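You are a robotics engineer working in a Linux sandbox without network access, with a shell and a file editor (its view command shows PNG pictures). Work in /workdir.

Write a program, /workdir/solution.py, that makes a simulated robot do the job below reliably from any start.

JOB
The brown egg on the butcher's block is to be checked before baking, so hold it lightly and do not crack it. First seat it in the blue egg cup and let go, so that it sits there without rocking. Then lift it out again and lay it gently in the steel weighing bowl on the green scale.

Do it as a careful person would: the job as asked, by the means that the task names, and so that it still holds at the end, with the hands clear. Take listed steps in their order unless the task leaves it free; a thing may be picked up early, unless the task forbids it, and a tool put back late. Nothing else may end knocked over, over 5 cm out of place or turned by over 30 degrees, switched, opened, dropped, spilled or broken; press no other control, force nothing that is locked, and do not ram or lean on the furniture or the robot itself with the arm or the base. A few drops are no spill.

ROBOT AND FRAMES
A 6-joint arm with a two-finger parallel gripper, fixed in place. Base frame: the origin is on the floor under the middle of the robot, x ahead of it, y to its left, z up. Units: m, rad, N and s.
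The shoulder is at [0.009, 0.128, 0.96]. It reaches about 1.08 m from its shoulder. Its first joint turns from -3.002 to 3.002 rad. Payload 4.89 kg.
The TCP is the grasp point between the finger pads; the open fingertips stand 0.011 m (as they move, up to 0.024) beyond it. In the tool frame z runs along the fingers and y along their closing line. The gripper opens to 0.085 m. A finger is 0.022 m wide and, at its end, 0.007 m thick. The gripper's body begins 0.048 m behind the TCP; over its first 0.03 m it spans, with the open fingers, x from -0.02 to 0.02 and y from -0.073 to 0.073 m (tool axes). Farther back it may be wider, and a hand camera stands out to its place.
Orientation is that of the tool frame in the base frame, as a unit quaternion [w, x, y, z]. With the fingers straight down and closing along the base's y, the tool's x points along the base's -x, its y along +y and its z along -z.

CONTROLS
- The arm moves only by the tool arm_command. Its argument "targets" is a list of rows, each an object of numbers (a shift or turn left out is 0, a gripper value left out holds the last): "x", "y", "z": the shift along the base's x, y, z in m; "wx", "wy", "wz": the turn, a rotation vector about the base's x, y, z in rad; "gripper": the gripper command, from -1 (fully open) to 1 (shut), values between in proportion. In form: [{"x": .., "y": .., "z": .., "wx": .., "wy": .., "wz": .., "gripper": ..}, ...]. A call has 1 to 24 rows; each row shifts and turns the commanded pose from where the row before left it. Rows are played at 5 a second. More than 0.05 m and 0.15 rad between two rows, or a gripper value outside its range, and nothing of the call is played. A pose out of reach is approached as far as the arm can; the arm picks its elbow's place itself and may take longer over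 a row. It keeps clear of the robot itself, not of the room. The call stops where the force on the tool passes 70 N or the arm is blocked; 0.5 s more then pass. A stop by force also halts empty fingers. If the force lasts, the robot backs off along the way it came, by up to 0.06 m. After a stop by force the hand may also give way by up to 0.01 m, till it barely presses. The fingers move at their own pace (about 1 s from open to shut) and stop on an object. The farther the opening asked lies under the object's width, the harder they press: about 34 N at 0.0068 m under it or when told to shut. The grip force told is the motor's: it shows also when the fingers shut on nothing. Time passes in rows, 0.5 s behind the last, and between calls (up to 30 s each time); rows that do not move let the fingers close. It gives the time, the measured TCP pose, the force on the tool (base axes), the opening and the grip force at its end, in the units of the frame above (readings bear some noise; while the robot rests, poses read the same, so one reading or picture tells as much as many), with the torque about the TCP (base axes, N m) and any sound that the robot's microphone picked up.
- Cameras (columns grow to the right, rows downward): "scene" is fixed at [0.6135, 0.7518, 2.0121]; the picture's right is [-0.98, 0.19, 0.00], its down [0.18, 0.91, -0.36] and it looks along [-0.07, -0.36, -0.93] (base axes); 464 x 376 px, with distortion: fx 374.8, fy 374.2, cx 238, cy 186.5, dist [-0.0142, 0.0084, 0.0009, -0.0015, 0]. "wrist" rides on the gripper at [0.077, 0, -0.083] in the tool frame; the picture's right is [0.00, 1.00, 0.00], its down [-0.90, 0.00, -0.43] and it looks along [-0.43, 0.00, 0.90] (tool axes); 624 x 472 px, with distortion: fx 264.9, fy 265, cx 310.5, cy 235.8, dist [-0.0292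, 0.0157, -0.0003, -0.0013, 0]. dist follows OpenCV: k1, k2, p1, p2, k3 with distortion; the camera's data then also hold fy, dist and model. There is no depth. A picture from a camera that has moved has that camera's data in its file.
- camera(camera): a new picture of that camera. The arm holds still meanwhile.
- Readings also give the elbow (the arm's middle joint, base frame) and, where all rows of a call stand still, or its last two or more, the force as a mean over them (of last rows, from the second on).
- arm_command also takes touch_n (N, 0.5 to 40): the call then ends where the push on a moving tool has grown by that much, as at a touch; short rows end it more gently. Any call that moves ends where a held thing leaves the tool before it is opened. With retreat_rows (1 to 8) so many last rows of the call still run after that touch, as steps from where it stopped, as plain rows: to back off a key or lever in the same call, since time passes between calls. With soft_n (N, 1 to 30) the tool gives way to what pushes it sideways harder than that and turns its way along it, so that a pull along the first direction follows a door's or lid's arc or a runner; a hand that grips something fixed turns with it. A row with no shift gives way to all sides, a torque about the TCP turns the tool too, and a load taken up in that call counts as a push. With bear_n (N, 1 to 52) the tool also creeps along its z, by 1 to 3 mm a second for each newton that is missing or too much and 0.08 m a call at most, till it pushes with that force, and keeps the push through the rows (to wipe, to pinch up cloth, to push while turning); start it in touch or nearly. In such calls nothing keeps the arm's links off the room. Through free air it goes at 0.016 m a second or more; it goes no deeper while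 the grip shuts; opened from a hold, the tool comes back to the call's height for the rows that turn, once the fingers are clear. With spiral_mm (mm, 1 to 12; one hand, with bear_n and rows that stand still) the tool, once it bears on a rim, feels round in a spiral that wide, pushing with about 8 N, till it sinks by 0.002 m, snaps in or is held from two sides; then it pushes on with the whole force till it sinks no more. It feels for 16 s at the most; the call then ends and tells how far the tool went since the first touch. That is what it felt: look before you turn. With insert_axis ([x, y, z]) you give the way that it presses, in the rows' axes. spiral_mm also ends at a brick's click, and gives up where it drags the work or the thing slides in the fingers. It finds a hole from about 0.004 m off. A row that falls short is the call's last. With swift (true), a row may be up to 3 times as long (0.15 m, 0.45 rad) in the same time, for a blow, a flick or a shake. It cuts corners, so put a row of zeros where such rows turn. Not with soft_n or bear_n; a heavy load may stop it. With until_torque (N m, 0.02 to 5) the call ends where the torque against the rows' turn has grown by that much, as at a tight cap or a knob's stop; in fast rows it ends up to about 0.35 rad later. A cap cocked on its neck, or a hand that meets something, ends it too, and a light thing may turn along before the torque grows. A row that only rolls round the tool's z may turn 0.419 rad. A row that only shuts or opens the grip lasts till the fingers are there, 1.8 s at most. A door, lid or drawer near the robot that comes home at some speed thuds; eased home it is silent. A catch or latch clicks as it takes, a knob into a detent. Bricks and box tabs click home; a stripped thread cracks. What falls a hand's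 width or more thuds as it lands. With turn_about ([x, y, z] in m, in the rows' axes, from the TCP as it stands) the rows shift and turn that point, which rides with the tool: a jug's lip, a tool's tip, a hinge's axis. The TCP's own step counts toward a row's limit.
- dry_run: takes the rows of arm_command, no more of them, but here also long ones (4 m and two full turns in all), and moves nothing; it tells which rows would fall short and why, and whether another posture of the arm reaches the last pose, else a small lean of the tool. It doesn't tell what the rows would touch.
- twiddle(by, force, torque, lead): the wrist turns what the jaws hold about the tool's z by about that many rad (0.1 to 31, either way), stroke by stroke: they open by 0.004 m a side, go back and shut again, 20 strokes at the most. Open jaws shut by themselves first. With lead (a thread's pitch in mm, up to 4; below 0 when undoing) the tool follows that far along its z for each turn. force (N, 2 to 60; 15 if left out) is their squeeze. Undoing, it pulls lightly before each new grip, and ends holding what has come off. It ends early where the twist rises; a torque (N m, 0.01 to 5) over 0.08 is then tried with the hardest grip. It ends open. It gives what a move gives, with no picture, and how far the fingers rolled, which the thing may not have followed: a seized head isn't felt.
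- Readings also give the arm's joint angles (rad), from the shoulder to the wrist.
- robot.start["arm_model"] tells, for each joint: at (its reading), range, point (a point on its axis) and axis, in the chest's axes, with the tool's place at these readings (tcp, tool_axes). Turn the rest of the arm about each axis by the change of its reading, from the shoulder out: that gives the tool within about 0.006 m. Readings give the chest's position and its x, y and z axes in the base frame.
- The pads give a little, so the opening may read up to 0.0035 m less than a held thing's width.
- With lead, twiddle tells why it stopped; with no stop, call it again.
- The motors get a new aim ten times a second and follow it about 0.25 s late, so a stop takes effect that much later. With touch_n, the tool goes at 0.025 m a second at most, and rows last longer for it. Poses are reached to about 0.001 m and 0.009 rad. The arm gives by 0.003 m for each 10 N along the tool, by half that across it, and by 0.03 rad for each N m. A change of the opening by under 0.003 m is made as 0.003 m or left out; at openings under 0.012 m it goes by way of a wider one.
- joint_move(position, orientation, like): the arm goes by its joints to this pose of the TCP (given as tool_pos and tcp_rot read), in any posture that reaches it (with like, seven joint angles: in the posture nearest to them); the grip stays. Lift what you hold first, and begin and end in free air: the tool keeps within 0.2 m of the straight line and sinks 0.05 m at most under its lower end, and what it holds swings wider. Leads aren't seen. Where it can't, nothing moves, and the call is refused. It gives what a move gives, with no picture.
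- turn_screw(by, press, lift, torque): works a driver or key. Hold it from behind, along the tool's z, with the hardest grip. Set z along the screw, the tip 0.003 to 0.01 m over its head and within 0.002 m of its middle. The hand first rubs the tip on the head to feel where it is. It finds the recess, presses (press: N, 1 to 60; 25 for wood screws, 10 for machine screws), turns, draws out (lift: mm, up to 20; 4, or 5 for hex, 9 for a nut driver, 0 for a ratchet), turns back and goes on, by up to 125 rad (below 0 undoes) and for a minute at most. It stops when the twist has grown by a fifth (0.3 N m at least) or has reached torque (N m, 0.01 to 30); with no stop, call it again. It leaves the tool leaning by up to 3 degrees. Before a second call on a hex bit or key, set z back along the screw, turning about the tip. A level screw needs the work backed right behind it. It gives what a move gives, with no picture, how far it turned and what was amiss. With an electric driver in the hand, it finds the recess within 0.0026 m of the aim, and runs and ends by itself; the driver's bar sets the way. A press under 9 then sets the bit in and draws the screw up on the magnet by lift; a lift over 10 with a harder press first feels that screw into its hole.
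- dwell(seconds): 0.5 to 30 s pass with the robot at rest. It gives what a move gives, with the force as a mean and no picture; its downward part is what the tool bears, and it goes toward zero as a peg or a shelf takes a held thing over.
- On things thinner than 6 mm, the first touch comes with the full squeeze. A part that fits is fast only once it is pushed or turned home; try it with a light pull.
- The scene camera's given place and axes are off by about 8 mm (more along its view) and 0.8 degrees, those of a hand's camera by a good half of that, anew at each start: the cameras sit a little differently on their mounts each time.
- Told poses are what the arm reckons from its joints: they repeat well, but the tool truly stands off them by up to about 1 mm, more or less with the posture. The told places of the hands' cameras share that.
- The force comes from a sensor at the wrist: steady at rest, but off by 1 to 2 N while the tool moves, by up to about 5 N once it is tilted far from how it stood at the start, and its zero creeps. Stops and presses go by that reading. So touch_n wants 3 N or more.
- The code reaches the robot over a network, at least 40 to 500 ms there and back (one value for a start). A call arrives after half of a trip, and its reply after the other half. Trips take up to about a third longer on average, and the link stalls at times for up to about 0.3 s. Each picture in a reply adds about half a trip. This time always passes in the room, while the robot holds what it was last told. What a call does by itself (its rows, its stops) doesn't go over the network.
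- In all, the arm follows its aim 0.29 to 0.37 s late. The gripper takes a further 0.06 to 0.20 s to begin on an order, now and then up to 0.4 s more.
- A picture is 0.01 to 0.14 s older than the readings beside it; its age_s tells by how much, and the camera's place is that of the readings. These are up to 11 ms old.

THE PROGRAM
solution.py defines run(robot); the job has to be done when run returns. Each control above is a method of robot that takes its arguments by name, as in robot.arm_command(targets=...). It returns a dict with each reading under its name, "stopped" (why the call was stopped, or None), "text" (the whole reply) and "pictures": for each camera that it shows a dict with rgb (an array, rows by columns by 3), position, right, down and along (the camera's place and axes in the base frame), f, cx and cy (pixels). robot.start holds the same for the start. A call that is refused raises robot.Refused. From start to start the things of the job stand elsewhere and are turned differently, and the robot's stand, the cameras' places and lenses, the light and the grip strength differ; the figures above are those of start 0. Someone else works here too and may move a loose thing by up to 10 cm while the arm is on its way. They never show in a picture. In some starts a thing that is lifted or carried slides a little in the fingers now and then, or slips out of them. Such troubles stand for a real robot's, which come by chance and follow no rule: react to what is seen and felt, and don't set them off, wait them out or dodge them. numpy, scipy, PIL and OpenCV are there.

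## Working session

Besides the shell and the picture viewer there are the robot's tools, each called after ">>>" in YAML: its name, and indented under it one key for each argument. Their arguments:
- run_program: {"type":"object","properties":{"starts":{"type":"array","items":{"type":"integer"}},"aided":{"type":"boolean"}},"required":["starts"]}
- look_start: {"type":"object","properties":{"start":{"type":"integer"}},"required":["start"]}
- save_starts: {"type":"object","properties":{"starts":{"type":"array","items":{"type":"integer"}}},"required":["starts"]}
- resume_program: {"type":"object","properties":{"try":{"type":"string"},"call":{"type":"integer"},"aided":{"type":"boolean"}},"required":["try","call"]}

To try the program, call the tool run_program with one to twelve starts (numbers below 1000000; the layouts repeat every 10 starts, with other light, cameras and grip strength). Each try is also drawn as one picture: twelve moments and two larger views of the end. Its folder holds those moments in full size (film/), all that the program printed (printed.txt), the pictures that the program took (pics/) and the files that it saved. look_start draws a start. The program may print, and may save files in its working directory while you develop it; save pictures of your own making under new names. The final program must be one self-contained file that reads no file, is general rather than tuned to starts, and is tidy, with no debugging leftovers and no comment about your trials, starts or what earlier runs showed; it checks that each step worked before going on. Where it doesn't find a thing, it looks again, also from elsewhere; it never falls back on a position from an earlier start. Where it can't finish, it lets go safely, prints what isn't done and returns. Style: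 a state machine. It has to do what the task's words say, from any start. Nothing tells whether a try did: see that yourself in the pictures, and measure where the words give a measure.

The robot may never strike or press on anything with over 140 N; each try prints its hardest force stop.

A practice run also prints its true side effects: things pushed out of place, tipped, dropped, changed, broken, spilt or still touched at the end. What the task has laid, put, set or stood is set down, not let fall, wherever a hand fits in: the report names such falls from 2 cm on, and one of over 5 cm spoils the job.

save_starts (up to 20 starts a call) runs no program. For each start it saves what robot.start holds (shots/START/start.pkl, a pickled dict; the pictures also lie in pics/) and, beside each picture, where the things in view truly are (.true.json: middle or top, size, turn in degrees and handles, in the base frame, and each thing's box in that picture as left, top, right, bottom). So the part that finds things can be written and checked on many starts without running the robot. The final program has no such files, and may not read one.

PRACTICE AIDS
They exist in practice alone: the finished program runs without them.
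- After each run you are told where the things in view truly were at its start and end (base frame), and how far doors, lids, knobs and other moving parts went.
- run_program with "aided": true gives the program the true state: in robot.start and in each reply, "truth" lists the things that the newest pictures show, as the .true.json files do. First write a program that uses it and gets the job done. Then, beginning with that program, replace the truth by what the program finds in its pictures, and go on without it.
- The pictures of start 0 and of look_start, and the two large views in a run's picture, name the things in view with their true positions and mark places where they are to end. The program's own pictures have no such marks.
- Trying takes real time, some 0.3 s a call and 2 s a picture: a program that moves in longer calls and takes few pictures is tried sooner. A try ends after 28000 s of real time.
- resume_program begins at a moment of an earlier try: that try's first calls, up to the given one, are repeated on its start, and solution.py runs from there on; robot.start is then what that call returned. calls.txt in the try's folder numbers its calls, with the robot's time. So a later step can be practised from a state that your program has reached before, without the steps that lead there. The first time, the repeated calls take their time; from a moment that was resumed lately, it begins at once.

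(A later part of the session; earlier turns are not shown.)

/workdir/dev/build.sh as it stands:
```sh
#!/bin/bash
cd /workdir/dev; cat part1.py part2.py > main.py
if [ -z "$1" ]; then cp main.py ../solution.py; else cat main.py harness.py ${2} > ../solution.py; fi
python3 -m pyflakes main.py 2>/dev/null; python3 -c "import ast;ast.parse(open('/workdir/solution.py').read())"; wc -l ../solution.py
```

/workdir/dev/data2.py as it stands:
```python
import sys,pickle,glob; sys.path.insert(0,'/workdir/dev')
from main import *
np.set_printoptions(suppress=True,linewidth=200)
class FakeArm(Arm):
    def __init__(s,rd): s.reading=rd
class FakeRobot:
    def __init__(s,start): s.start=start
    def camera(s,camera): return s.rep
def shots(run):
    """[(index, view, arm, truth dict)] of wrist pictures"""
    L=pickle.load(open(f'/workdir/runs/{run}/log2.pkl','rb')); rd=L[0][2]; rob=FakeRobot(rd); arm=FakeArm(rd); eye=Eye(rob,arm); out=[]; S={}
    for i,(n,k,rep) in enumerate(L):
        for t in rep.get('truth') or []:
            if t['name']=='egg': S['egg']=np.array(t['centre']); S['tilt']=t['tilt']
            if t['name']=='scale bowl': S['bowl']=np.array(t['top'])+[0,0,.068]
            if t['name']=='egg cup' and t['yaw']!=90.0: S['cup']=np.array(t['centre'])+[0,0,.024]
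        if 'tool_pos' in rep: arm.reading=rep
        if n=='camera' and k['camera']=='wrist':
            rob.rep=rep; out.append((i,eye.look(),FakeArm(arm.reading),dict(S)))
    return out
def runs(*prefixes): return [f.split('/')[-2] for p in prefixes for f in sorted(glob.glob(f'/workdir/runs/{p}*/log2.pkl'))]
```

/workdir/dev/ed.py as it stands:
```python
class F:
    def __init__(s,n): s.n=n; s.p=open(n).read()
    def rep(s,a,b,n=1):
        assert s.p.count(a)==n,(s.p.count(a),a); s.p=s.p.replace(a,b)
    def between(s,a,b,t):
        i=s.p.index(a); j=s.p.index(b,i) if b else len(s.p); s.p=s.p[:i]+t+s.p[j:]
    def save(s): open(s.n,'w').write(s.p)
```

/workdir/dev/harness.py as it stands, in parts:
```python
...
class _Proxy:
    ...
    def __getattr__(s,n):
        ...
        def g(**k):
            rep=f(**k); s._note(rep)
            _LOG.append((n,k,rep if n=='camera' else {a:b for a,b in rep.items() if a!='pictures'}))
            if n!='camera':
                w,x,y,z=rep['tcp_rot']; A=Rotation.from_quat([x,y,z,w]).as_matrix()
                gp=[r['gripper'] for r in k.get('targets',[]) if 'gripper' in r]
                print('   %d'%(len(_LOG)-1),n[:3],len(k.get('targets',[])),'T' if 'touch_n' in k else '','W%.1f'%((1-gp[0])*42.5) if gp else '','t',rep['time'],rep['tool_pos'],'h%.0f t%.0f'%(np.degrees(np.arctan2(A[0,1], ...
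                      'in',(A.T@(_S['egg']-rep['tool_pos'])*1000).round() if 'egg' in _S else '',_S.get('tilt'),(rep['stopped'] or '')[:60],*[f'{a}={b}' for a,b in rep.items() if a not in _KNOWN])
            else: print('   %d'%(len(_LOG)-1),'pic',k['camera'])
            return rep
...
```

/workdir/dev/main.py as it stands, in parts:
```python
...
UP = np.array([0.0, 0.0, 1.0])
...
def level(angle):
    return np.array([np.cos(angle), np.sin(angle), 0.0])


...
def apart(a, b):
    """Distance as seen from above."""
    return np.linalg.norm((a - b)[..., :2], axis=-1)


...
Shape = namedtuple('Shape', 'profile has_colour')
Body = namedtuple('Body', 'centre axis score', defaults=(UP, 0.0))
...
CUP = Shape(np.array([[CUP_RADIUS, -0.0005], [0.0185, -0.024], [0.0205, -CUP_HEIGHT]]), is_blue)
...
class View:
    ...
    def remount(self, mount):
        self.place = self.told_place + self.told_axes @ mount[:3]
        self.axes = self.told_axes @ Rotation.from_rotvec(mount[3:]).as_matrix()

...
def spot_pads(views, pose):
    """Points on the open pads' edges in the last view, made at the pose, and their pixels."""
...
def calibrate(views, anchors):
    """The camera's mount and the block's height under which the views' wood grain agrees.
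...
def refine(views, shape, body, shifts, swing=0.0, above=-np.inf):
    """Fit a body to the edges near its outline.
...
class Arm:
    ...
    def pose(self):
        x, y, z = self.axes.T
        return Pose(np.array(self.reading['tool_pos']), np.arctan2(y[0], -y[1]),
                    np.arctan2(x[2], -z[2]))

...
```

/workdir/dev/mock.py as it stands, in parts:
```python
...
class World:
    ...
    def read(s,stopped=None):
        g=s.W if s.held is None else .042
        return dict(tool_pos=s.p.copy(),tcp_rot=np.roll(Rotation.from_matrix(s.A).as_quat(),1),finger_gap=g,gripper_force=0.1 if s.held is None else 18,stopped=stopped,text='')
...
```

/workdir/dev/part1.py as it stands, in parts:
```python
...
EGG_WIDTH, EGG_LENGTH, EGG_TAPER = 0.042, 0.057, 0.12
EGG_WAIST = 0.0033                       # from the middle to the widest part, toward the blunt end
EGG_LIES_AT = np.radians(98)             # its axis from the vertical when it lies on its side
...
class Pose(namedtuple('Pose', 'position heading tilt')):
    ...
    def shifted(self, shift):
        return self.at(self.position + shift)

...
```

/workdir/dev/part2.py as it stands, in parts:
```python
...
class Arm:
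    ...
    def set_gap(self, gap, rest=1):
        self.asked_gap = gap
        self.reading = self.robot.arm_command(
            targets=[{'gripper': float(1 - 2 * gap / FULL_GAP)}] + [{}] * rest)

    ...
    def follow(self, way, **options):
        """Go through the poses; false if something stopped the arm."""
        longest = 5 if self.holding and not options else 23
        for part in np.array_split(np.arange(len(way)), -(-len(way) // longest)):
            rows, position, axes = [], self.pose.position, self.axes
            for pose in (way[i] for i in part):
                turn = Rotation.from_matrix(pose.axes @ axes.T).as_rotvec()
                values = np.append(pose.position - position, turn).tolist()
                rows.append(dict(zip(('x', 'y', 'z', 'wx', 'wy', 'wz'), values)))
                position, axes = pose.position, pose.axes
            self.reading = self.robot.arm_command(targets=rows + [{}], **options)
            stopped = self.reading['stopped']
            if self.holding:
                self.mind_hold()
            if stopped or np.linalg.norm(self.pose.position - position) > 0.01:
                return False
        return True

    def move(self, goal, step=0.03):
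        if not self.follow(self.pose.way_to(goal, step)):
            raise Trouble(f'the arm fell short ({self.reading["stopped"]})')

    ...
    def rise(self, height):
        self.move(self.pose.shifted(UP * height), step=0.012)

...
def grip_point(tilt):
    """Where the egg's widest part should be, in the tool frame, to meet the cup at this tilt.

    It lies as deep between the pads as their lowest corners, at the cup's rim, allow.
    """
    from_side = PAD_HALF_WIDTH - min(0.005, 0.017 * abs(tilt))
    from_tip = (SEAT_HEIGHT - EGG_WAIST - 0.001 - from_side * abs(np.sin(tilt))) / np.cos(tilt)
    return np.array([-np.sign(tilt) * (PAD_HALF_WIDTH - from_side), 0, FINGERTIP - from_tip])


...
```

```bash
cd /workdir && cat > dev/summ.py <<'EOF'
import sys,glob,re,pickle,numpy as np
for d in [d for p in sys.argv[1:] for d in sorted(glob.glob(f'/workdir/runs/{p}*'))]:
    try: t=open(d+'/out.txt').read().split('\n')
    except Exception: print(d,'no out'); continue
    print('#',d.split('/')[-1],' '.join(l[3:] for l in t if l.startswith('==') and l[3:] not in('survey','find_bowl','finish')),'|',*[l for l in t if l and l[0] not in ' ='])
    hold=None
    for l in t:
        m=re.match(r'\s+(\d+) arm \d+ (T?) +(W[\d.]+)? ?t [\d.]+ \[.*?\] (h\S+ t\S+) F \[.*?\] (\S+) (\S+) in \[(.*?)\] (\S+)(.*)',l)
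        if not m: continue
        n,T,W,ht,gap,f,inn,tilt,rest=m.groups(); inn=','.join(str(int(float(x))) for x in inn.split())
        if '=' in rest: print('   !',n,rest)
        if W and float(W[1:])<41:
            if hold: print('   tighten',n,W,gap,f,inn)
            else: hold=f'   grip {n} {ht} {gap} {f}N ({inn})'
        elif hold and W: print(hold,'->',last,'tilt',tilt); hold=None
        last=f'{n} {ht} {gap} {f}N ({inn})'
    if hold: print(hold,'...')
EOF
python3 dev/summ.py 012
```

```text
# 012_start60 find_cup find_egg pick_up sight_cup seat check_seat pick_up lay check_bowl | Done: the egg sat still in the blue cup and now lies in the weighing bowl. OFFSET [  4.  -1. -48.]
   ! 45  stopped in row 8: the force on the tool changed by as much a stopped in row 8=the force on the tool changed by as much as was asked; the commanded pose now lies on the row's line, as far along as the tool got
   grip 31 h51 t45 0.0419 18.4N (-2,0,15) -> 45 h47 t45 0.0419 18.1N (-3,-1,15) tilt 4
   ! 62  stopped in row 12: the force on the tool changed by as much  stopped in row 12=the force on the tool changed by as much as was asked; the commanded pose now lies on the row's line, as far along as the tool got
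   ! 73  stopped in row 10: the force on the tool changed by as much  stopped in row 10=the force on the tool changed by as much as was asked; the commanded pose now lies on the row's line, as far along as the tool got
   grip 64 h47 t0 0.0419 17.6N (-3,0,10) -> 73 h75 t40 0.0413 18.5N (-2,0,10) tilt 93
# 012_start61 find_cup find_egg pick_up sight_cup seat check_seat pick_up lay check_bowl | Done: the egg sat still in the blue cup and now lies in the weighing bowl. OFFSET [ -6.  -4. -49.]
   ! 42  stopped in row 11: the force on the tool changed by as much  stopped in row 11=the force on the tool changed by as much as was asked; the commanded pose now lies on the row's line, as far along as the tool got
   grip 31 h34 t0 0.042 19.2N (-1,0,11) -> 42 h42 t-0 0.042 19.5N (-2,0,11) tilt 2
   ! 58  stopped in row 12: the force on the tool changed by as much  stopped in row 12=the force on the tool changed by as much as was asked; the commanded pose now lies on the row's line, as far along as the tool got
   ! 69  stopped in row 12: the force on the tool changed by as much  stopped in row 12=the force on the tool changed by as much as was asked; the commanded pose now lies on the row's line, as far along as the tool got
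   grip 60 h42 t0 0.042 17.8N (-2,0,11) -> 69 h78 t40 0.042 19.0N (-3,-1,11) tilt 97
# 012_start64 find_cup find_egg pick_up sight_cup seat check_seat pick_up lay check_bowl | Done: the egg sat still in the blue cup and now lies in the weighing bowl. OFFSET [ -2.  -4. -49.]
   ! 43  stopped in row 9: the force on the tool changed by as much a stopped in row 9=the force on the tool changed by as much as was asked; the commanded pose now lies on the row's line, as far along as the tool got
   grip 32 h37 t0 0.0424 18.8N (-1,-1,9) -> 43 h44 t-0 0.0424 18.1N (-1,0,9) tilt 7
   ! 59  stopped in row 9: the force on the tool changed by as much a stopped in row 9=the force on the tool changed by as much as was asked; the commanded pose now lies on the row's line, as far along as the tool got
   ! 72  stopped in row 9: the force on the tool changed by as much a stopped in row 9=the force on the tool changed by as much as was asked; the commanded pose now lies on the row's line, as far along as the tool got
   grip 61 h43 t-0 0.042 17.9N (-2,-1,10) -> 72 h70 t40 0.042 18.4N (-2,-1,11) tilt 101
# 012_start66 find_cup find_egg pick_up sight_cup seat check_seat pick_up lay check_bowl | Done: the egg sat still in the blue cup and now lies in the weighing bowl. OFFSET [ -6.  -2. -49.]
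   ! 44  stopped in row 9: the force on the tool changed by as much a stopped in row 9=the force on the tool changed by as much as was asked; the commanded pose now lies on the row's line, as far along as the tool got
   grip 31 h35 t0 0.0416 19.4N (-1,0,11) -> 44 h14 t-0 0.0416 19.3N (0,0,10) tilt 2
   ! 60  stopped in row 10: the force on the tool changed by as much  stopped in row 10=the force on the tool changed by as much as was asked; the commanded pose now lies on the row's line, as far along as the tool got
   ! 72  stopped in row 11: the force on the tool changed by as much  stopped in row 11=the force on the tool changed by as much as was asked; the commanded pose now lies on the row's line, as far along as the tool got
   grip 62 h14 t0 0.0424 19.3N (-2,0,11) -> 72 h70 t40 0.0424 18.5N (-2,1,12) tilt 98
# 012_start67 find_cup find_egg pick_up sight_cup seat check_seat pick_up recover find_egg check_seat pick_up lay check_bowl | pick_up: the arm fell short (stopped in row 2: the held thing left the tool; the commanded pose is now the measured one) Done: the egg sat still in the blue cup and now lies in the weighing bowl. OFFSET [ 19. -12. -49.]
   ! 44  stopped in row 8: the force on the tool changed by as much a stopped in row 8=the force on the tool changed by as much as was asked; the commanded pose now lies on the row's line, as far along as the tool got
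   grip 32 h39 t15 0.0413 19.1N (-6,1,13) -> 44 h25 t15 0.0406 17.5N (-6,1,14) tilt 1
   ! 60  stopped in row 13: the force on the tool changed by as much  stopped in row 13=the force on the tool changed by as much as was asked; the commanded pose now lies on the row's line, as far along as the tool got
   ! 61  stopped in row 2: the held thing left the tool; the commande stopped in row 2=the held thing left the tool; the commanded pose is now the measured one
   ! 80  stopped in row 10: the force on the tool changed by as much  stopped in row 10=the force on the tool changed by as much as was asked; the commanded pose now lies on the row's line, as far along as the tool got
   tighten 85 W36.0 0.0403 17.3 -5,1,16
   ! 95  stopped in row 10: the force on the tool changed by as much  stopped in row 10=the force on the tool changed by as much as was asked; the commanded pose now lies on the row's line, as far along as the tool got
   grip 82 h25 t15 0.0406 18.1N (-6,0,13) -> 95 h70 t40 0.0403 18.0N (-4,0,18) tilt 24
# 012_start68 find_cup find_egg pick_up sight_cup seat check_seat pick_up lay check_bowl | Done: the egg sat still in the blue cup and now lies in the weighing bowl. OFFSET [  1. -10. -49.]
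   ! 44  stopped in row 10: the force on the tool changed by as much  stopped in row 10=the force on the tool changed by as much as was asked; the commanded pose now lies on the row's line, as far along as the tool got
   grip 31 h39 t15 0.0425 18.3N (-5,0,13) -> 44 h40 t15 0.0416 19.1N (-5,0,14) tilt 6
   ! 61  stopped in row 11: the force on the tool changed by as much  stopped in row 11=the force on the tool changed by as much as was asked; the commanded pose now lies on the row's line, as far along as the tool got
   ! 73  stopped in row 6: the force on the tool changed by as much a stopped in row 6=the force on the tool changed by as much as was asked; the commanded pose now lies on the row's line, as far along as the tool got
   grip 63 h40 t0 0.0416 18.5N (-2,0,11) -> 73 h73 t40 0.0411 17.8N (-8,0,10) tilt 43
# 012_start69 find_cup find_egg pick_up sight_cup seat check_seat pick_up lay check_bowl | Done: the egg sat still in the blue cup and now lies in the weighing bowl. OFFSET [ -5.  -1. -49.]
   ! 45  stopped in row 11: the force on the tool changed by as much  stopped in row 11=the force on the tool changed by as much as was asked; the commanded pose now lies on the row's line, as far along as the tool got
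   grip 32 h45 t5 0.0416 19.2N (-3,0,12) -> 45 h20 t5 0.0416 18.1N (-2,0,13) tilt 3
   ! 62  stopped in row 11: the force on the tool changed by as much  stopped in row 11=the force on the tool changed by as much as was asked; the commanded pose now lies on the row's line, as far along as the tool got
   ! 74  stopped in row 12: the force on the tool changed by as much  stopped in row 12=the force on the tool changed by as much as was asked; the commanded pose now lies on the row's line, as far along as the tool got
   grip 64 h20 t0 0.0416 18.4N (-4,0,12) -> 74 h73 t40 0.0416 18.5N (-4,0,11) tilt 98
```

```bash
cd /workdir && sed -i "s/if a not in _KNOWN\]/if a not in _KNOWN and not a.startswith('stopped')]/" dev/harness.py && sed -i "s/if '=' in rest: print/if '=' in rest and 'stopped' not in rest: print/" dev/summ.py
show(){ awk -v a=$2 -v b=$3 '/^   /{ if ($1>=a && $1<=b) print}' runs/$1/out.txt | sed 's/F \[[^]]*\]//; s/stopped in row.*/STOP/' | cut -c4-110; }; show 012_start67 32 44; echo; show 012_start67 82 97; echo; show 012_start68 63 75
```

```text
32 arm 3  W39.0 t 69.1 [0.6475, 0.297, 0.9623] h39 t15  0.0413 19.1 in [-6.  1. 13.] 0 
33 arm 4   t 70.9 [0.6472, 0.2968, 0.9979] h39 t15  0.0413 19.3 in [-6.  1. 13.] 1 
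34 arm 4   t 72.6 [0.6471, 0.2969, 1.0336] h39 t15  0.0413 18.9 in [-6.  1. 13.] 0 
35 arm 6   t 74.7 [0.7801, 0.2336, 1.0334] h32 t15  0.0413 18.5 in [-6.  0. 13.] 1 
36 arm 5   t 76.6 [0.884, 0.1833, 1.0337] h25 t15  0.0413 18.5 in [-6.  0. 13.] 0 
37 pic wrist
38 arm 5   t 78.9 [0.9315, 0.2059, 1.0206] h25 t15  0.0406 17.1 in [-5.  0. 14.] 1 
39 arm 2   t 80.2 [0.9316, 0.2057, 1.0206] h25 t15  0.0406 17.3 in [-5.  0. 14.] 1 
40 pic wrist
41 arm 2   t 81.8 [0.9318, 0.206, 1.0173] h25 t15  0.0406 17.0 in [-5.  1. 14.] 1 
42 arm 2   t 83.1 [0.9319, 0.2059, 1.0172] h25 t15  0.0406 16.2 in [-5.  1. 13.] 1 
43 arm 6 T  t 85.1 [0.9312, 0.2053, 0.9982] h25 t15  0.0406 16.8 in [-5.  1. 13.] 1 
44 arm 19 T  t 87.5 [0.9315, 0.2055, 0.9938] h25 t15  0.0406 17.5 in [-6.  1. 14.] 1 STOP

82 arm 3  W39.0 t 143.8 [0.9319, 0.2064, 0.9931] h25 t15  0.0406 18.1 in [-6.  0. 13.] 4 
83 arm 5   t 145.7 [0.932, 0.2064, 1.037] h25 t15  0.0406 18.4 in [-6.  0. 13.] 4 
84 arm 5   t 147.6 [0.8454, 0.2462, 1.1028] h36 t21  0.0403 18.0 in [-5. -0. 16.] 6 
85 arm 2  W36.0 t 148.8 [0.8456, 0.2461, 1.1026] h36 t21  0.0403 17.3 in [-5.  1. 16.] 6 
86 arm 5   t 150.7 [0.7594, 0.2848, 1.1672] h47 t28  0.0403 17.5 in [-6. -0. 16.] 13 
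87 arm 5   t 152.6 [0.6721, 0.324, 1.2312] h59 t34  0.0403 17.7 in [-5. -0. 16.] 19 
88 arm 5   t 154.4 [0.5864, 0.3636, 1.2971] h70 t40  0.0403 17.7 in [-5. -1. 17.] 25 
89 arm 6   t 156.5 [0.5214, 0.4887, 1.2965] h70 t40  0.0403 17.7 in [-5.  0. 16.] 25 
90 arm 6   t 158.6 [0.4561, 0.6113, 1.297] h70 t40  0.0403 17.4 in [-5.  0. 18.] 26 
91 pic wrist
92 arm 13 T  t 162.4 [0.4685, 0.6466, 1.2527] h70 t40  0.0403 16.6 in [-4.  1. 18.] 26 
93 arm 13 T  t 166.1 [0.4805, 0.6801, 1.208] h70 t40  0.0403 16.6 in [-4.  1. 19.] 26 
94 arm 6 T  t 168.2 [0.4809, 0.6804, 1.1888] h70 t40  0.0403 16.8 in [-4.  0. 18.] 26 
95 arm 19 T  t 170.9 [0.4806, 0.6802, 1.1835] h70 t40  0.0403 18.0 in [-4.  0. 18.] 26 STOP
96 arm 5  W47.0 t 173.0 [0.4806, 0.6802, 1.1835] h70 t40  0.0474 0.1 in [-3.  3. 19.] 24 
97 arm 2  W62.0 t 174.6 [0.4806, 0.6802, 1.1835] h70 t40  0.0621 0.1 in [-34.  21.   2.] 106 

63 arm 3  W39.0 t 138.7 [0.6224, 0.3035, 0.9906] h40 t0  0.0416 18.5 in [-2.  0. 11.] 6 
64 arm 5   t 140.9 [0.6224, 0.3036, 1.0353] h40 t0  0.0416 18.3 in [-2.  0. 11.] 6 
65 arm 6   t 143.2 [0.5922, 0.3385, 1.1631] h57 t20  0.0416 18.1 in [-2. -0. 11.] 20 
66 arm 6   t 145.6 [0.5612, 0.3758, 1.2918] h73 t40  0.0411 18.5 in [-7.  0. 10.] 37 
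67 arm 6   t 148.0 [0.4853, 0.4937, 1.2914] h73 t40  0.0411 18.2 in [-7.  0. 10.] 37 
68 arm 6   t 150.4 [0.4095, 0.6111, 1.291] h73 t40  0.0411 17.6 in [-8.  0. 11.] 40 
69 pic wrist
70 arm 13 T  t 155.1 [0.4191, 0.6447, 1.2466] h73 t40  0.0411 18.3 in [-8. -0. 10.] 39 
71 arm 13 T  t 158.9 [0.429, 0.6782, 1.1988] h73 t40  0.0411 17.5 in [-8. -0. 10.] 40 
72 arm 6 T  t 161.4 [0.4294, 0.6777, 1.1791] h73 t40  0.0411 17.8 in [-8.  0. 10.] 40 
73 arm 19 T  t 163.5 [0.4294, 0.6773, 1.1779] h73 t40  0.0411 17.8 in [-8.  0. 10.] 39 STOP
74 arm 5  W47.0 t 165.9 [0.4293, 0.6772, 1.1779] h73 t40  0.0469 0.1 in [-9.  3. 10.] 43 
75 arm 2  W62.0 t 167.8 [0.4293, 0.6772, 1.1779] h73 t40  0.0616 0.1 in [-18.   1.   3.] 68 
```

```bash
cd /workdir/dev && cat > t_shape.py <<'EOF'
from data2 import *
import main,os
data=[]
for r in runs('012','011_start50','011_start52','011_start53','011_start55'):
    S=shots(r); V=[s[1] for s in S]; a=S[3][2]
    m,z=calibrate(V[:4],[]); an=spot_pads(V[:4],a.pose); m,z=calibrate(V[:4]+V[5:7],[an])
    for v in V: v.remount(m)
    for i,v,arm,T in S[5:14]:
        for k in ('egg','cup'):
            if k not in T or np.linalg.norm(T[k]-v.place)>.3 or (k=='egg' and T['tilt']>3): continue
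            kind='cup' if k=='cup' else 'held' if arm.gap<.045 else 'cupped' if abs(T[k][2]-.98)<.003 else 'free'
            if k=='cup' and apart(T['cup'],T.get('egg',0*UP))<.02: continue
            data.append((r,kind,v,arm,T[k],z))
def prof(W,L,tp,e=.5):
    t=np.sin(np.linspace(-np.pi/2,np.pi/2,121)); return np.column_stack([W/2*(1-t*t)**e*(1-tp*t),L/2*t])
def ev(shape,kinds):
    R={}
    for r,kind,v,arm,c,z in data:
        if kind not in kinds: continue
        e=refine([v],shape,Body(c+(z-.92)*UP*(kind!='held')),np.diag([.003,.003,.003 if kind=='held' else .0002]),above=z+.049 if kind=='cupped' else -np.inf)
        d=(e.centre-c)*1000
        if e.score>.7: R.setdefault(kind,[]).append((d@level(arm.pose.heading),d@level(arm.pose.heading+1.57),d[2],e.score))
    return ' '.join('%s n%d %s'%(k,len(x),np.mean(x,0).round(3).tolist()) for k,x in R.items())
print(ev(CUP,['cup']))
for p in ((.042,.057,.12),(.0425,.057,.12),(.0415,.057,.12),(.042,.056,.12),(.042,.058,.12),(.042,.057,.08),(.042,.057,.16),(.042,.057,.2)):
    print(p,ev(Shape(prof(*p),is_brown),['free','held','cupped']))
EOF
python3 t_shape.py
```

```text
cup n31 [0.55, 0.673, -0.442, 0.92]
(0.042, 0.057, 0.12) free n33 [0.943, 0.283, -0.301, 0.83] held n20 [1.537, 0.13, 0.01, 0.796] cupped n21 [1.433, 0.292, -0.333, 0.829]
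(0.0425, 0.057, 0.12) free n33 [0.838, 0.285, -0.404, 0.839] held n20 [1.167, 0.103, -0.849, 0.793] cupped n21 [1.438, 0.306, -0.397, 0.827]
(0.0415, 0.057, 0.12) free n30 [1.095, 0.272, -0.165, 0.812] held n20 [1.906, 0.154, 0.865, 0.798] cupped n21 [1.385, 0.276, -0.285, 0.821]
(0.042, 0.056, 0.12) free n33 [0.967, 0.28, -0.273, 0.821] held n20 [1.869, 0.13, 0.56, 0.792] cupped n21 [1.296, 0.294, -0.318, 0.829]
(0.042, 0.058, 0.12) free n33 [0.914, 0.285, -0.347, 0.833] held n20 [1.202, 0.13, -0.549, 0.798] cupped n21 [1.581, 0.294, -0.348, 0.83]
(0.042, 0.057, 0.08) free n33 [1.068, 0.302, -0.339, 0.832] held n20 [1.777, 0.13, -0.295, 0.794] cupped n21 [1.899, 0.298, -0.344, 0.828]
(0.042, 0.057, 0.16) free n33 [0.805, 0.266, -0.275, 0.827] held n20 [1.279, 0.13, 0.222, 0.796] cupped n21 [0.937, 0.292, -0.332, 0.829]
(0.042, 0.057, 0.2) free n32 [0.667, 0.229, -0.256, 0.827] held n20 [1.016, 0.129, 0.369, 0.793] cupped n21 [0.396, 0.298, -0.337, 0.829]
```

```bash
cd /workdir/dev && python3 - <<'EOF'
from ed import F
f=F('part1.py')
f.rep("0.042, 0.057, 0.12","0.0424, 0.057, 0.15"); f.rep("EGG_WAIST = 0.0033","EGG_WAIST = 0.0038")
f.save()
f=F('part2.py')
f.rep("min(0.005, 0.017 * abs(tilt))","min(0.005, 0.008 * abs(tilt))")
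f.rep('''            stopped = self.reading['stopped']
''','''            stopped = self.reading['stopped'] and 'held thing' not in self.reading['stopped']
''')
f.rep('''        """Go through the poses; false if something stopped the arm."""''','''        """Go through the poses; false if something stopped the arm. The hold is judged by feel."""''')
f.save()
EOF
cat > drop.py <<'EOF'

def _prelude(job):
    import os,re
    s=int(re.findall(r'start(\d+)',os.getcwd())[-1]); mode=s//10%4; st={'n':0}; arm=job.arm; rise=arm.rise
    print('PRELUDE mode',mode)
    def new(h):
        if arm.holding:
            st['n']+=1
            if st['n']==(1 if mode in(0,1) else 2):
                rise({0:.02,1:.045,2:.025,3:.04}[mode])
                if mode==0: arm.move(arm.pose._replace(tilt=arm.pose.tilt+.3))
                if mode==3: arm.move(arm.pose.shifted(-.06*level(arm.pose.heading))); arm.move(arm.pose.shifted(-.05*UP))
                w=arm.asked_gap; arm.set_gap(.05,rest=3); arm.set_gap(w); print('DROPPED')
                return rise(.02)
        return rise(h)
    arm.rise=new
EOF
./build.sh h drop.py
```

```text
1165 ../solution.py
```

>>> run_program:
  starts: [84,89,93,106,111]
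  aided: true

```text
start 84: the program ran to its end; ended at 256 s after 144 calls; force stops 0; side effects: none; picture: runs/013_start84/film.png
truly, at the start (base frame, m): egg middle [0.696, 0.301, 0.948], turned -15.0 degrees; egg cup middle [0.745, 0.421, 0.944], turned 82.0 degrees; scale bowl top [0.475, 0.665, 1.14], turned 98.0 degrees; dark green cloth middle [0.47, 0.389, 0.961], its own corners [[0.533, 0.272, 0.923], [0.576, 0.484, 0.975], [0.428, 0.514, 0.943], [0.37, 0.304, 0.926]], 84% lying open; clear food box lid middle [0.5, 0.435, 0.968], turned 78.0 degrees; steel weighing bowl middle [0.475, 0.665, 1.172], turned 98.0 degrees; scale cradle middle [0.475, 0.665, 1.136], slid to 0.0 (shut -0.003, open 0.018); clear food box middle [0.5, 0.435, 0.944], turned 78.0 degrees; flapjack middle [0.484, 0.496, 0.937], turned 81.0 degrees
truly, at the end (base frame, m): egg middle [0.475, 0.656, 1.159], turned 156.0 degrees; egg cup middle [0.744, 0.422, 0.944], turned 81.0 degrees; scale bowl top [0.475, 0.665, 1.14], turned 98.0 degrees; dark green cloth middle [0.47, 0.389, 0.961], its own corners [[0.533, 0.272, 0.923], [0.576, 0.484, 0.975], [0.428, 0.514, 0.943], [0.37, 0.304, 0.926]], 84% lying open; clear food box lid middle [0.5, 0.435, 0.968], turned 78.0 degrees
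truly, parts that move: scale cradle slides from -3 (shut) to 18 (open) mm: 0 at the start, 0 to 0 on the way, 0 at the end; group lock lever turns from 0 (shut) to 80 (open) degrees: 0.3 at the start, 0.3 to 0.3 on the way, 0.3 at the end; espresso mode dial turns from 0 (shut) to 120 (open) degrees: 0 at the start, 0 to 0 on the way, 0 at the end; espresso machine drip tray slides from 0 (shut) to 90 (open) mm: 0 at the start, 0 to 0 on the way, 0 at the end; processor whisk turns from 0 (shut) to 360 (open) degrees: 0 at the start, 0 to 0 on the way, 0 at the end; food processor dial turns from 0 (shut) to 120 (open) degrees: 0 at the start, 0 to 0 on the way, 0 at the end

start 89: the program ran to its end; ended at 259 s after 140 calls; force stops 0; side effects: none; picture: runs/013_start89/film.png
truly, at the start (base frame, m): egg middle [0.783, 0.471, 0.948], turned -25.0 degrees; egg cup middle [0.713, 0.094, 0.944], turned 31.0 degrees; scale bowl top [0.425, 0.665, 1.14], turned 98.0 degrees
truly, at the end (base frame, m): egg middle [0.429, 0.663, 1.16], turned 154.0 degrees; egg cup middle [0.713, 0.095, 0.944], turned 31.0 degrees; scale bowl top [0.425, 0.665, 1.14], turned 98.0 degrees; egg cup middle [0.734, 0.22, 0.944], turned 90.0 degrees; flapjack middle [0.466, 0.375, 0.937], turned 75.0 degrees
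truly, parts that move: scale needle turns from -80 (shut) to 420 (open) degrees: 0 at the start, 0 to 0 on the way, 0 at the end; group lock lever turns from 0 (shut) to 80 (open) degrees: 0.3 at the start, 0.3 to 0.3 on the way, 0.3 at the end; processor whisk turns from 0 (shut) to 360 (open) degrees: 0 at the start, 0 to 0 on the way, 0 at the end; espresso mode dial turns from 0 (shut) to 120 (open) degrees: 0 at the start, 0 to 0 on the way, 0 at the end; espresso machine drip tray slides from 0 (shut) to 90 (open) mm: 0 at the start, 0 to 0 on the way, 0 at the end; steam valve turns from 0 (shut) to 120 (open) degrees: 0 at the start, 0 to 0 on the way, 0 at the end; food processor dial turns from 0 (shut) to 120 (open) degrees: 0 at the start, 0 to 0 on the way, 0 at the end

start 93: the program ran to its end; ended at 587 s after 431 calls; force stops 0; side effects: egg cup tipped; hen egg broken; spilled 28 ml or g; egg cup was pushed out of place; hen egg was dropped, not set down; something was spilt; picture: runs/013_start93/film.png
truly, at the start (base frame, m): egg middle [0.759, 0.323, 0.948], turned -155.0 degrees; egg cup middle [0.684, 0.419, 0.944], turned 78.0 degrees; scale bowl top [0.475, 0.715, 1.14], turned 98.0 degrees
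truly, at the end (base frame, m): egg cup middle [0.631, 0.376, 0.943], turned 117.0 degrees; scale bowl top [0.475, 0.715, 1.14], turned 98.0 degrees; egg cup middle [0.9, 0.219, 0.944], turned 90.0 degrees; flapjack middle [0.516, 0.425, 0.937], turned 75.0 degrees
truly, parts that move: espresso mode dial turns from 0 (shut) to 120 (open) degrees: 0 at the start, 0 to 0 on the way, 0 at the end; group lock lever turns from 0 (shut) to 80 (open) degrees: 0.3 at the start, 0.3 to 0.3 on the way, 0.3 at the end; espresso machine drip tray slides from 0 (shut) to 90 (open) mm: 0 at the start, 0 to 0 on the way, 0 at the end

start 106: the program ran to its end; ended at 208 s after 107 calls; force stops 0; side effects: none; picture: runs/013_start106/film.png
truly, at the start (base frame, m): egg middle [0.741, 0.29, 0.948], turned -38.0 degrees; egg cup middle [0.549, 0.013, 0.944], turned 62.0 degrees; scale bowl top [0.475, 0.665, 1.14], turned 98.0 degrees
truly, at the end (base frame, m): egg middle [0.473, 0.661, 1.159], turned -44.0 degrees; egg cup middle [0.548, 0.015, 0.944], turned 62.0 degrees; scale bowl top [0.475, 0.665, 1.14], turned 98.0 degrees; dark green cloth middle [0.47, 0.389, 0.961], its own corners [[0.533, 0.272, 0.923], [0.576, 0.484, 0.975], [0.428, 0.514, 0.943], [0.37, 0.304, 0.926]], 84% lying open; clear food box lid middle [0.5, 0.435, 0.968], turned 78.0 degrees; egg cup middle [0.9, 0.095, 0.944], turned 90.0 degrees
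truly, parts that move: scale cradle slides from -3 (shut) to 18 (open) mm: 0 at the start, 0 to 0 on the way, 0 at the end; group lock lever turns from 0 (shut) to 80 (open) degrees: 0.3 at the start, 0.3 to 0.3 on the way, 0.3 at the end; espresso mode dial turns from 0 (shut) to 120 (open) degrees: 0 at the start, 0 to 0 on the way, 0 at the end; processor whisk turns from 0 (shut) to 360 (open) degrees: 0 at the start, 0 to 0 on the way, 0 at the end; food processor dial turns from 0 (shut) to 120 (open) degrees: 0 at the start, 0 to 0 on the way, 0 at the end

start 111: the program ran to its end; ended at 238 s after 143 calls; force stops 0; side effects: none; picture: runs/013_start111/film.png
truly, at the start (base frame, m): egg middle [0.602, 0.223, 0.948], turned -107.0 degrees; egg cup middle [0.648, 0.34, 0.944], turned 153.0 degrees; scale bowl top [0.375, 0.715, 1.14], turned 98.0 degrees; dark green cloth middle [0.37, 0.439, 0.961], its own corners [[0.433, 0.322, 0.923], [0.476, 0.534, 0.975], [0.328, 0.564, 0.943], [0.27, 0.354, 0.926]], 84% lying open; clear food box lid middle [0.4, 0.485, 0.968], turned 78.0 degrees; clear food box middle [0.4, 0.485, 0.944], turned 78.0 degrees
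truly, at the end (base frame, m): egg middle [0.602, 0.343, 0.94], turned 143.0 degrees; egg cup middle [0.642, 0.342, 0.944], turned 154.0 degrees; scale bowl top [0.375, 0.715, 1.14], turned 98.0 degrees; egg cup middle [0.741, 0.27, 0.944], turned 90.0 degrees
truly, parts that move: scale needle turns from -80 (shut) to 420 (open) degrees: 0 at the start, 0 to 0 on the way, 0 at the end; group lock lever turns from 0 (shut) to 80 (open) degrees: 0.3 at the start, 0.3 to 0.3 on the way, 0.3 at the end
```

```bash
cd /workdir && python3 dev/summ.py 013 | cut -c1-600; cat runs/013*/printed.txt | head
```

```text
# 013_start106 find_cup find_egg pick_up sight_cup seat check_seat pick_up recover find_egg check_seat pick_up lay check_bowl | PRELUDE mode 2 DROPPED pick_up: the egg has left the fingers Done: the egg sat still in the blue cup and now lies in the weighing bowl. OFFSET [ -2.  -4. -49.]
   grip 31 h35 t-0 0.0416 19.3N (-1,0,10) -> 44 h24 t-0 0.0416 19.8N (0,1,11) tilt 4
   grip 63 h14 t-0 0.0424 19.7N (-2,0,12) -> 64 h14 t-0 0.0424 19.1N (-3,0,12) tilt 8
   tighten 68 W36.0 0.0359 0.0 -2,-2,56
   grip 66 h14 t-0 0.0389 0.1N (-2,-2,37) -> 68 h14 t-0 0.0359 0.0N (-2,-2,56) tilt 8
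   grip 89 h14 t0 0.0424 18.9N (-2,0,12) -> 99 h70 t40 0.0416 17.8N (-5,-1,13) tilt 110
# 013_start111 find_cup find_egg pick_up sight_cup seat check_seat pick_up recover find_egg pick_up recover find_egg pick_up recover find_egg pick_up recover find_egg pick_up recover find_egg pick_up recover find_egg pick_up recover find_egg | PRELUDE mode 3 DROPPED pick_up: the egg has left the fingers pick_up: the fingers met something on the way down pick_up: the fingers met something on the way down pick_up: the fingers met something on the way down pick_up: the fingers met something on the way down pick_up: the fingers met something on the way down pick_up: the fingers met something on th
   grip 32 h34 t-0 0.0417 17.6N (-1,-1,11) -> 43 h41 t-0 0.0411 16.5N (-1,-1,10) tilt 3
   grip 61 h42 t-0 0.0417 16.9N (-1,-1,12) -> 64 h42 t-0 0.0417 17.6N (-1,-1,13) tilt 116
   tighten 68 W36.0 0.0363 0.1 28,-34,61
   grip 66 h42 t-0 0.0393 0.0N (28,-33,42) -> 68 h42 t0 0.0363 0.1N (28,-34,61) tilt 104
# 013_start84 find_cup find_egg pick_up recover find_egg pick_up turn_egg find_egg pick_up sight_cup seat check_seat pick_up lay check_bowl | PRELUDE mode 0 DROPPED pick_up: the egg has left the fingers Done: the egg sat still in the blue cup and now lies in the weighing bowl. OFFSET [  0.  -9. -49.]
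   grip 32 h37 t-0 0.0422 18.7N (0,0,10) -> 34 h37 t17 0.0422 18.6N (0,0,11) tilt 104
   tighten 38 W36.0 0.0355 0.0 -49,-3,47
   grip 36 h37 t17 0.0387 0.0N (-43,-3,29) -> 38 h37 t17 0.0355 0.0N (-49,-3,47) tilt 98
   grip 59 h-170 t0 0.0419 18.2N (5,0,11) -> 66 h-151 t0 0.0419 19.1N (5,0,11) tilt 98
   grip 86 h31 t45 0.0422 17.5N (2,-1,15) -> 105 h174 t-40 0.0419 16.3N (0,0,15) tilt 13
   grip 126 h44 t-0 0.0422 18.7N (-1,0,11) -> 136 h70 t40 0.0406 16.4N (-1,0,13) tilt 112
# 013_start89 find_cup find_egg pick_up recover find_egg pick_up turn_egg find_egg pick_up sight_cup seat check_seat pick_up lay check_bowl | PRELUDE mode 0 DROPPED pick_up: the egg has left the fingers Done: the egg sat still in the blue cup and now lies in the weighing bowl. OFFSET [  4.  -2. -48.]
   grip 31 h45 t5 0.042 15.9N (-1,0,12) -> 33 h45 t22 0.042 15.7N (-2,1,11) tilt 57
   tighten 37 W36.0 0.0363 0.1 20,16,73
   grip 35 h45 t22 0.0396 0.1N (22,24,49) -> 37 h45 t22 0.0363 0.1N (20,16,73) tilt 91
   grip 57 h-175 t-15 0.042 17.7N (-2,-1,12) -> 72 h31 t-10 0.0417 15.9N (-3,0,12) tilt 91
   grip 89 h31 t45 0.0423 18.3N (1,0,15) -> 103 h40 t-40 0.0417 16.3N (1,1,17) tilt 7
   grip 122 h20 t-0 0.042 17.6N (-2,1,12) -> 132 h73 t40 0.0417 16.2N (-3,1,12) tilt 99
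# 013_start93 find_cup find_egg pick_up recover find_egg pick_up sight_cup seat check_seat pick_up sight_cup find_cup recover sight_cup find_cup recover sight_cup find_cup recover sight_cup find_cup recover sight_cup find_cup recover sight_cup find_cup recover sight_cup find_cup recover | PRELUDE mode 1 DROPPED pick_up: the egg has left the fingers find_cup: the blue cup is not to be seen find_cup: the blue cup is not to be seen find_cup: the blue cup is not to be seen find_cup: the blue cup is not to be seen find_cup: the blue cup is not to be seen find_cup: the blue cup is not to be seen fin
   ! 33   heard=crash
   grip 31 h37 t0 0.042 17.3N (0,-1,10) -> 32 h37 t0 0.042 17.1N (-1,-1,9) tilt 8
   tighten 36 W36.0 0.0364 0.2 -4220,-2332,60980
   grip 34 h37 t0 0.0396 0.1N (-4376,-1483,60975) -> 36 h37 t-0 0.0364 0.2N (-4220,-2332,60980) tilt 8
   grip 52 h36 t0 0.0428 16.8N (-4328,-1645,60930) -> 63 h46 t-0 0.0428 17.2N (-3820,-2032,60981) tilt 8
   grip 84 h79 t15 0.042 17.7N (-17953,-4371,58277) -> 426 h29 t45 0.0405 18.3N (-46210,-1317,39946) tilt 8
```

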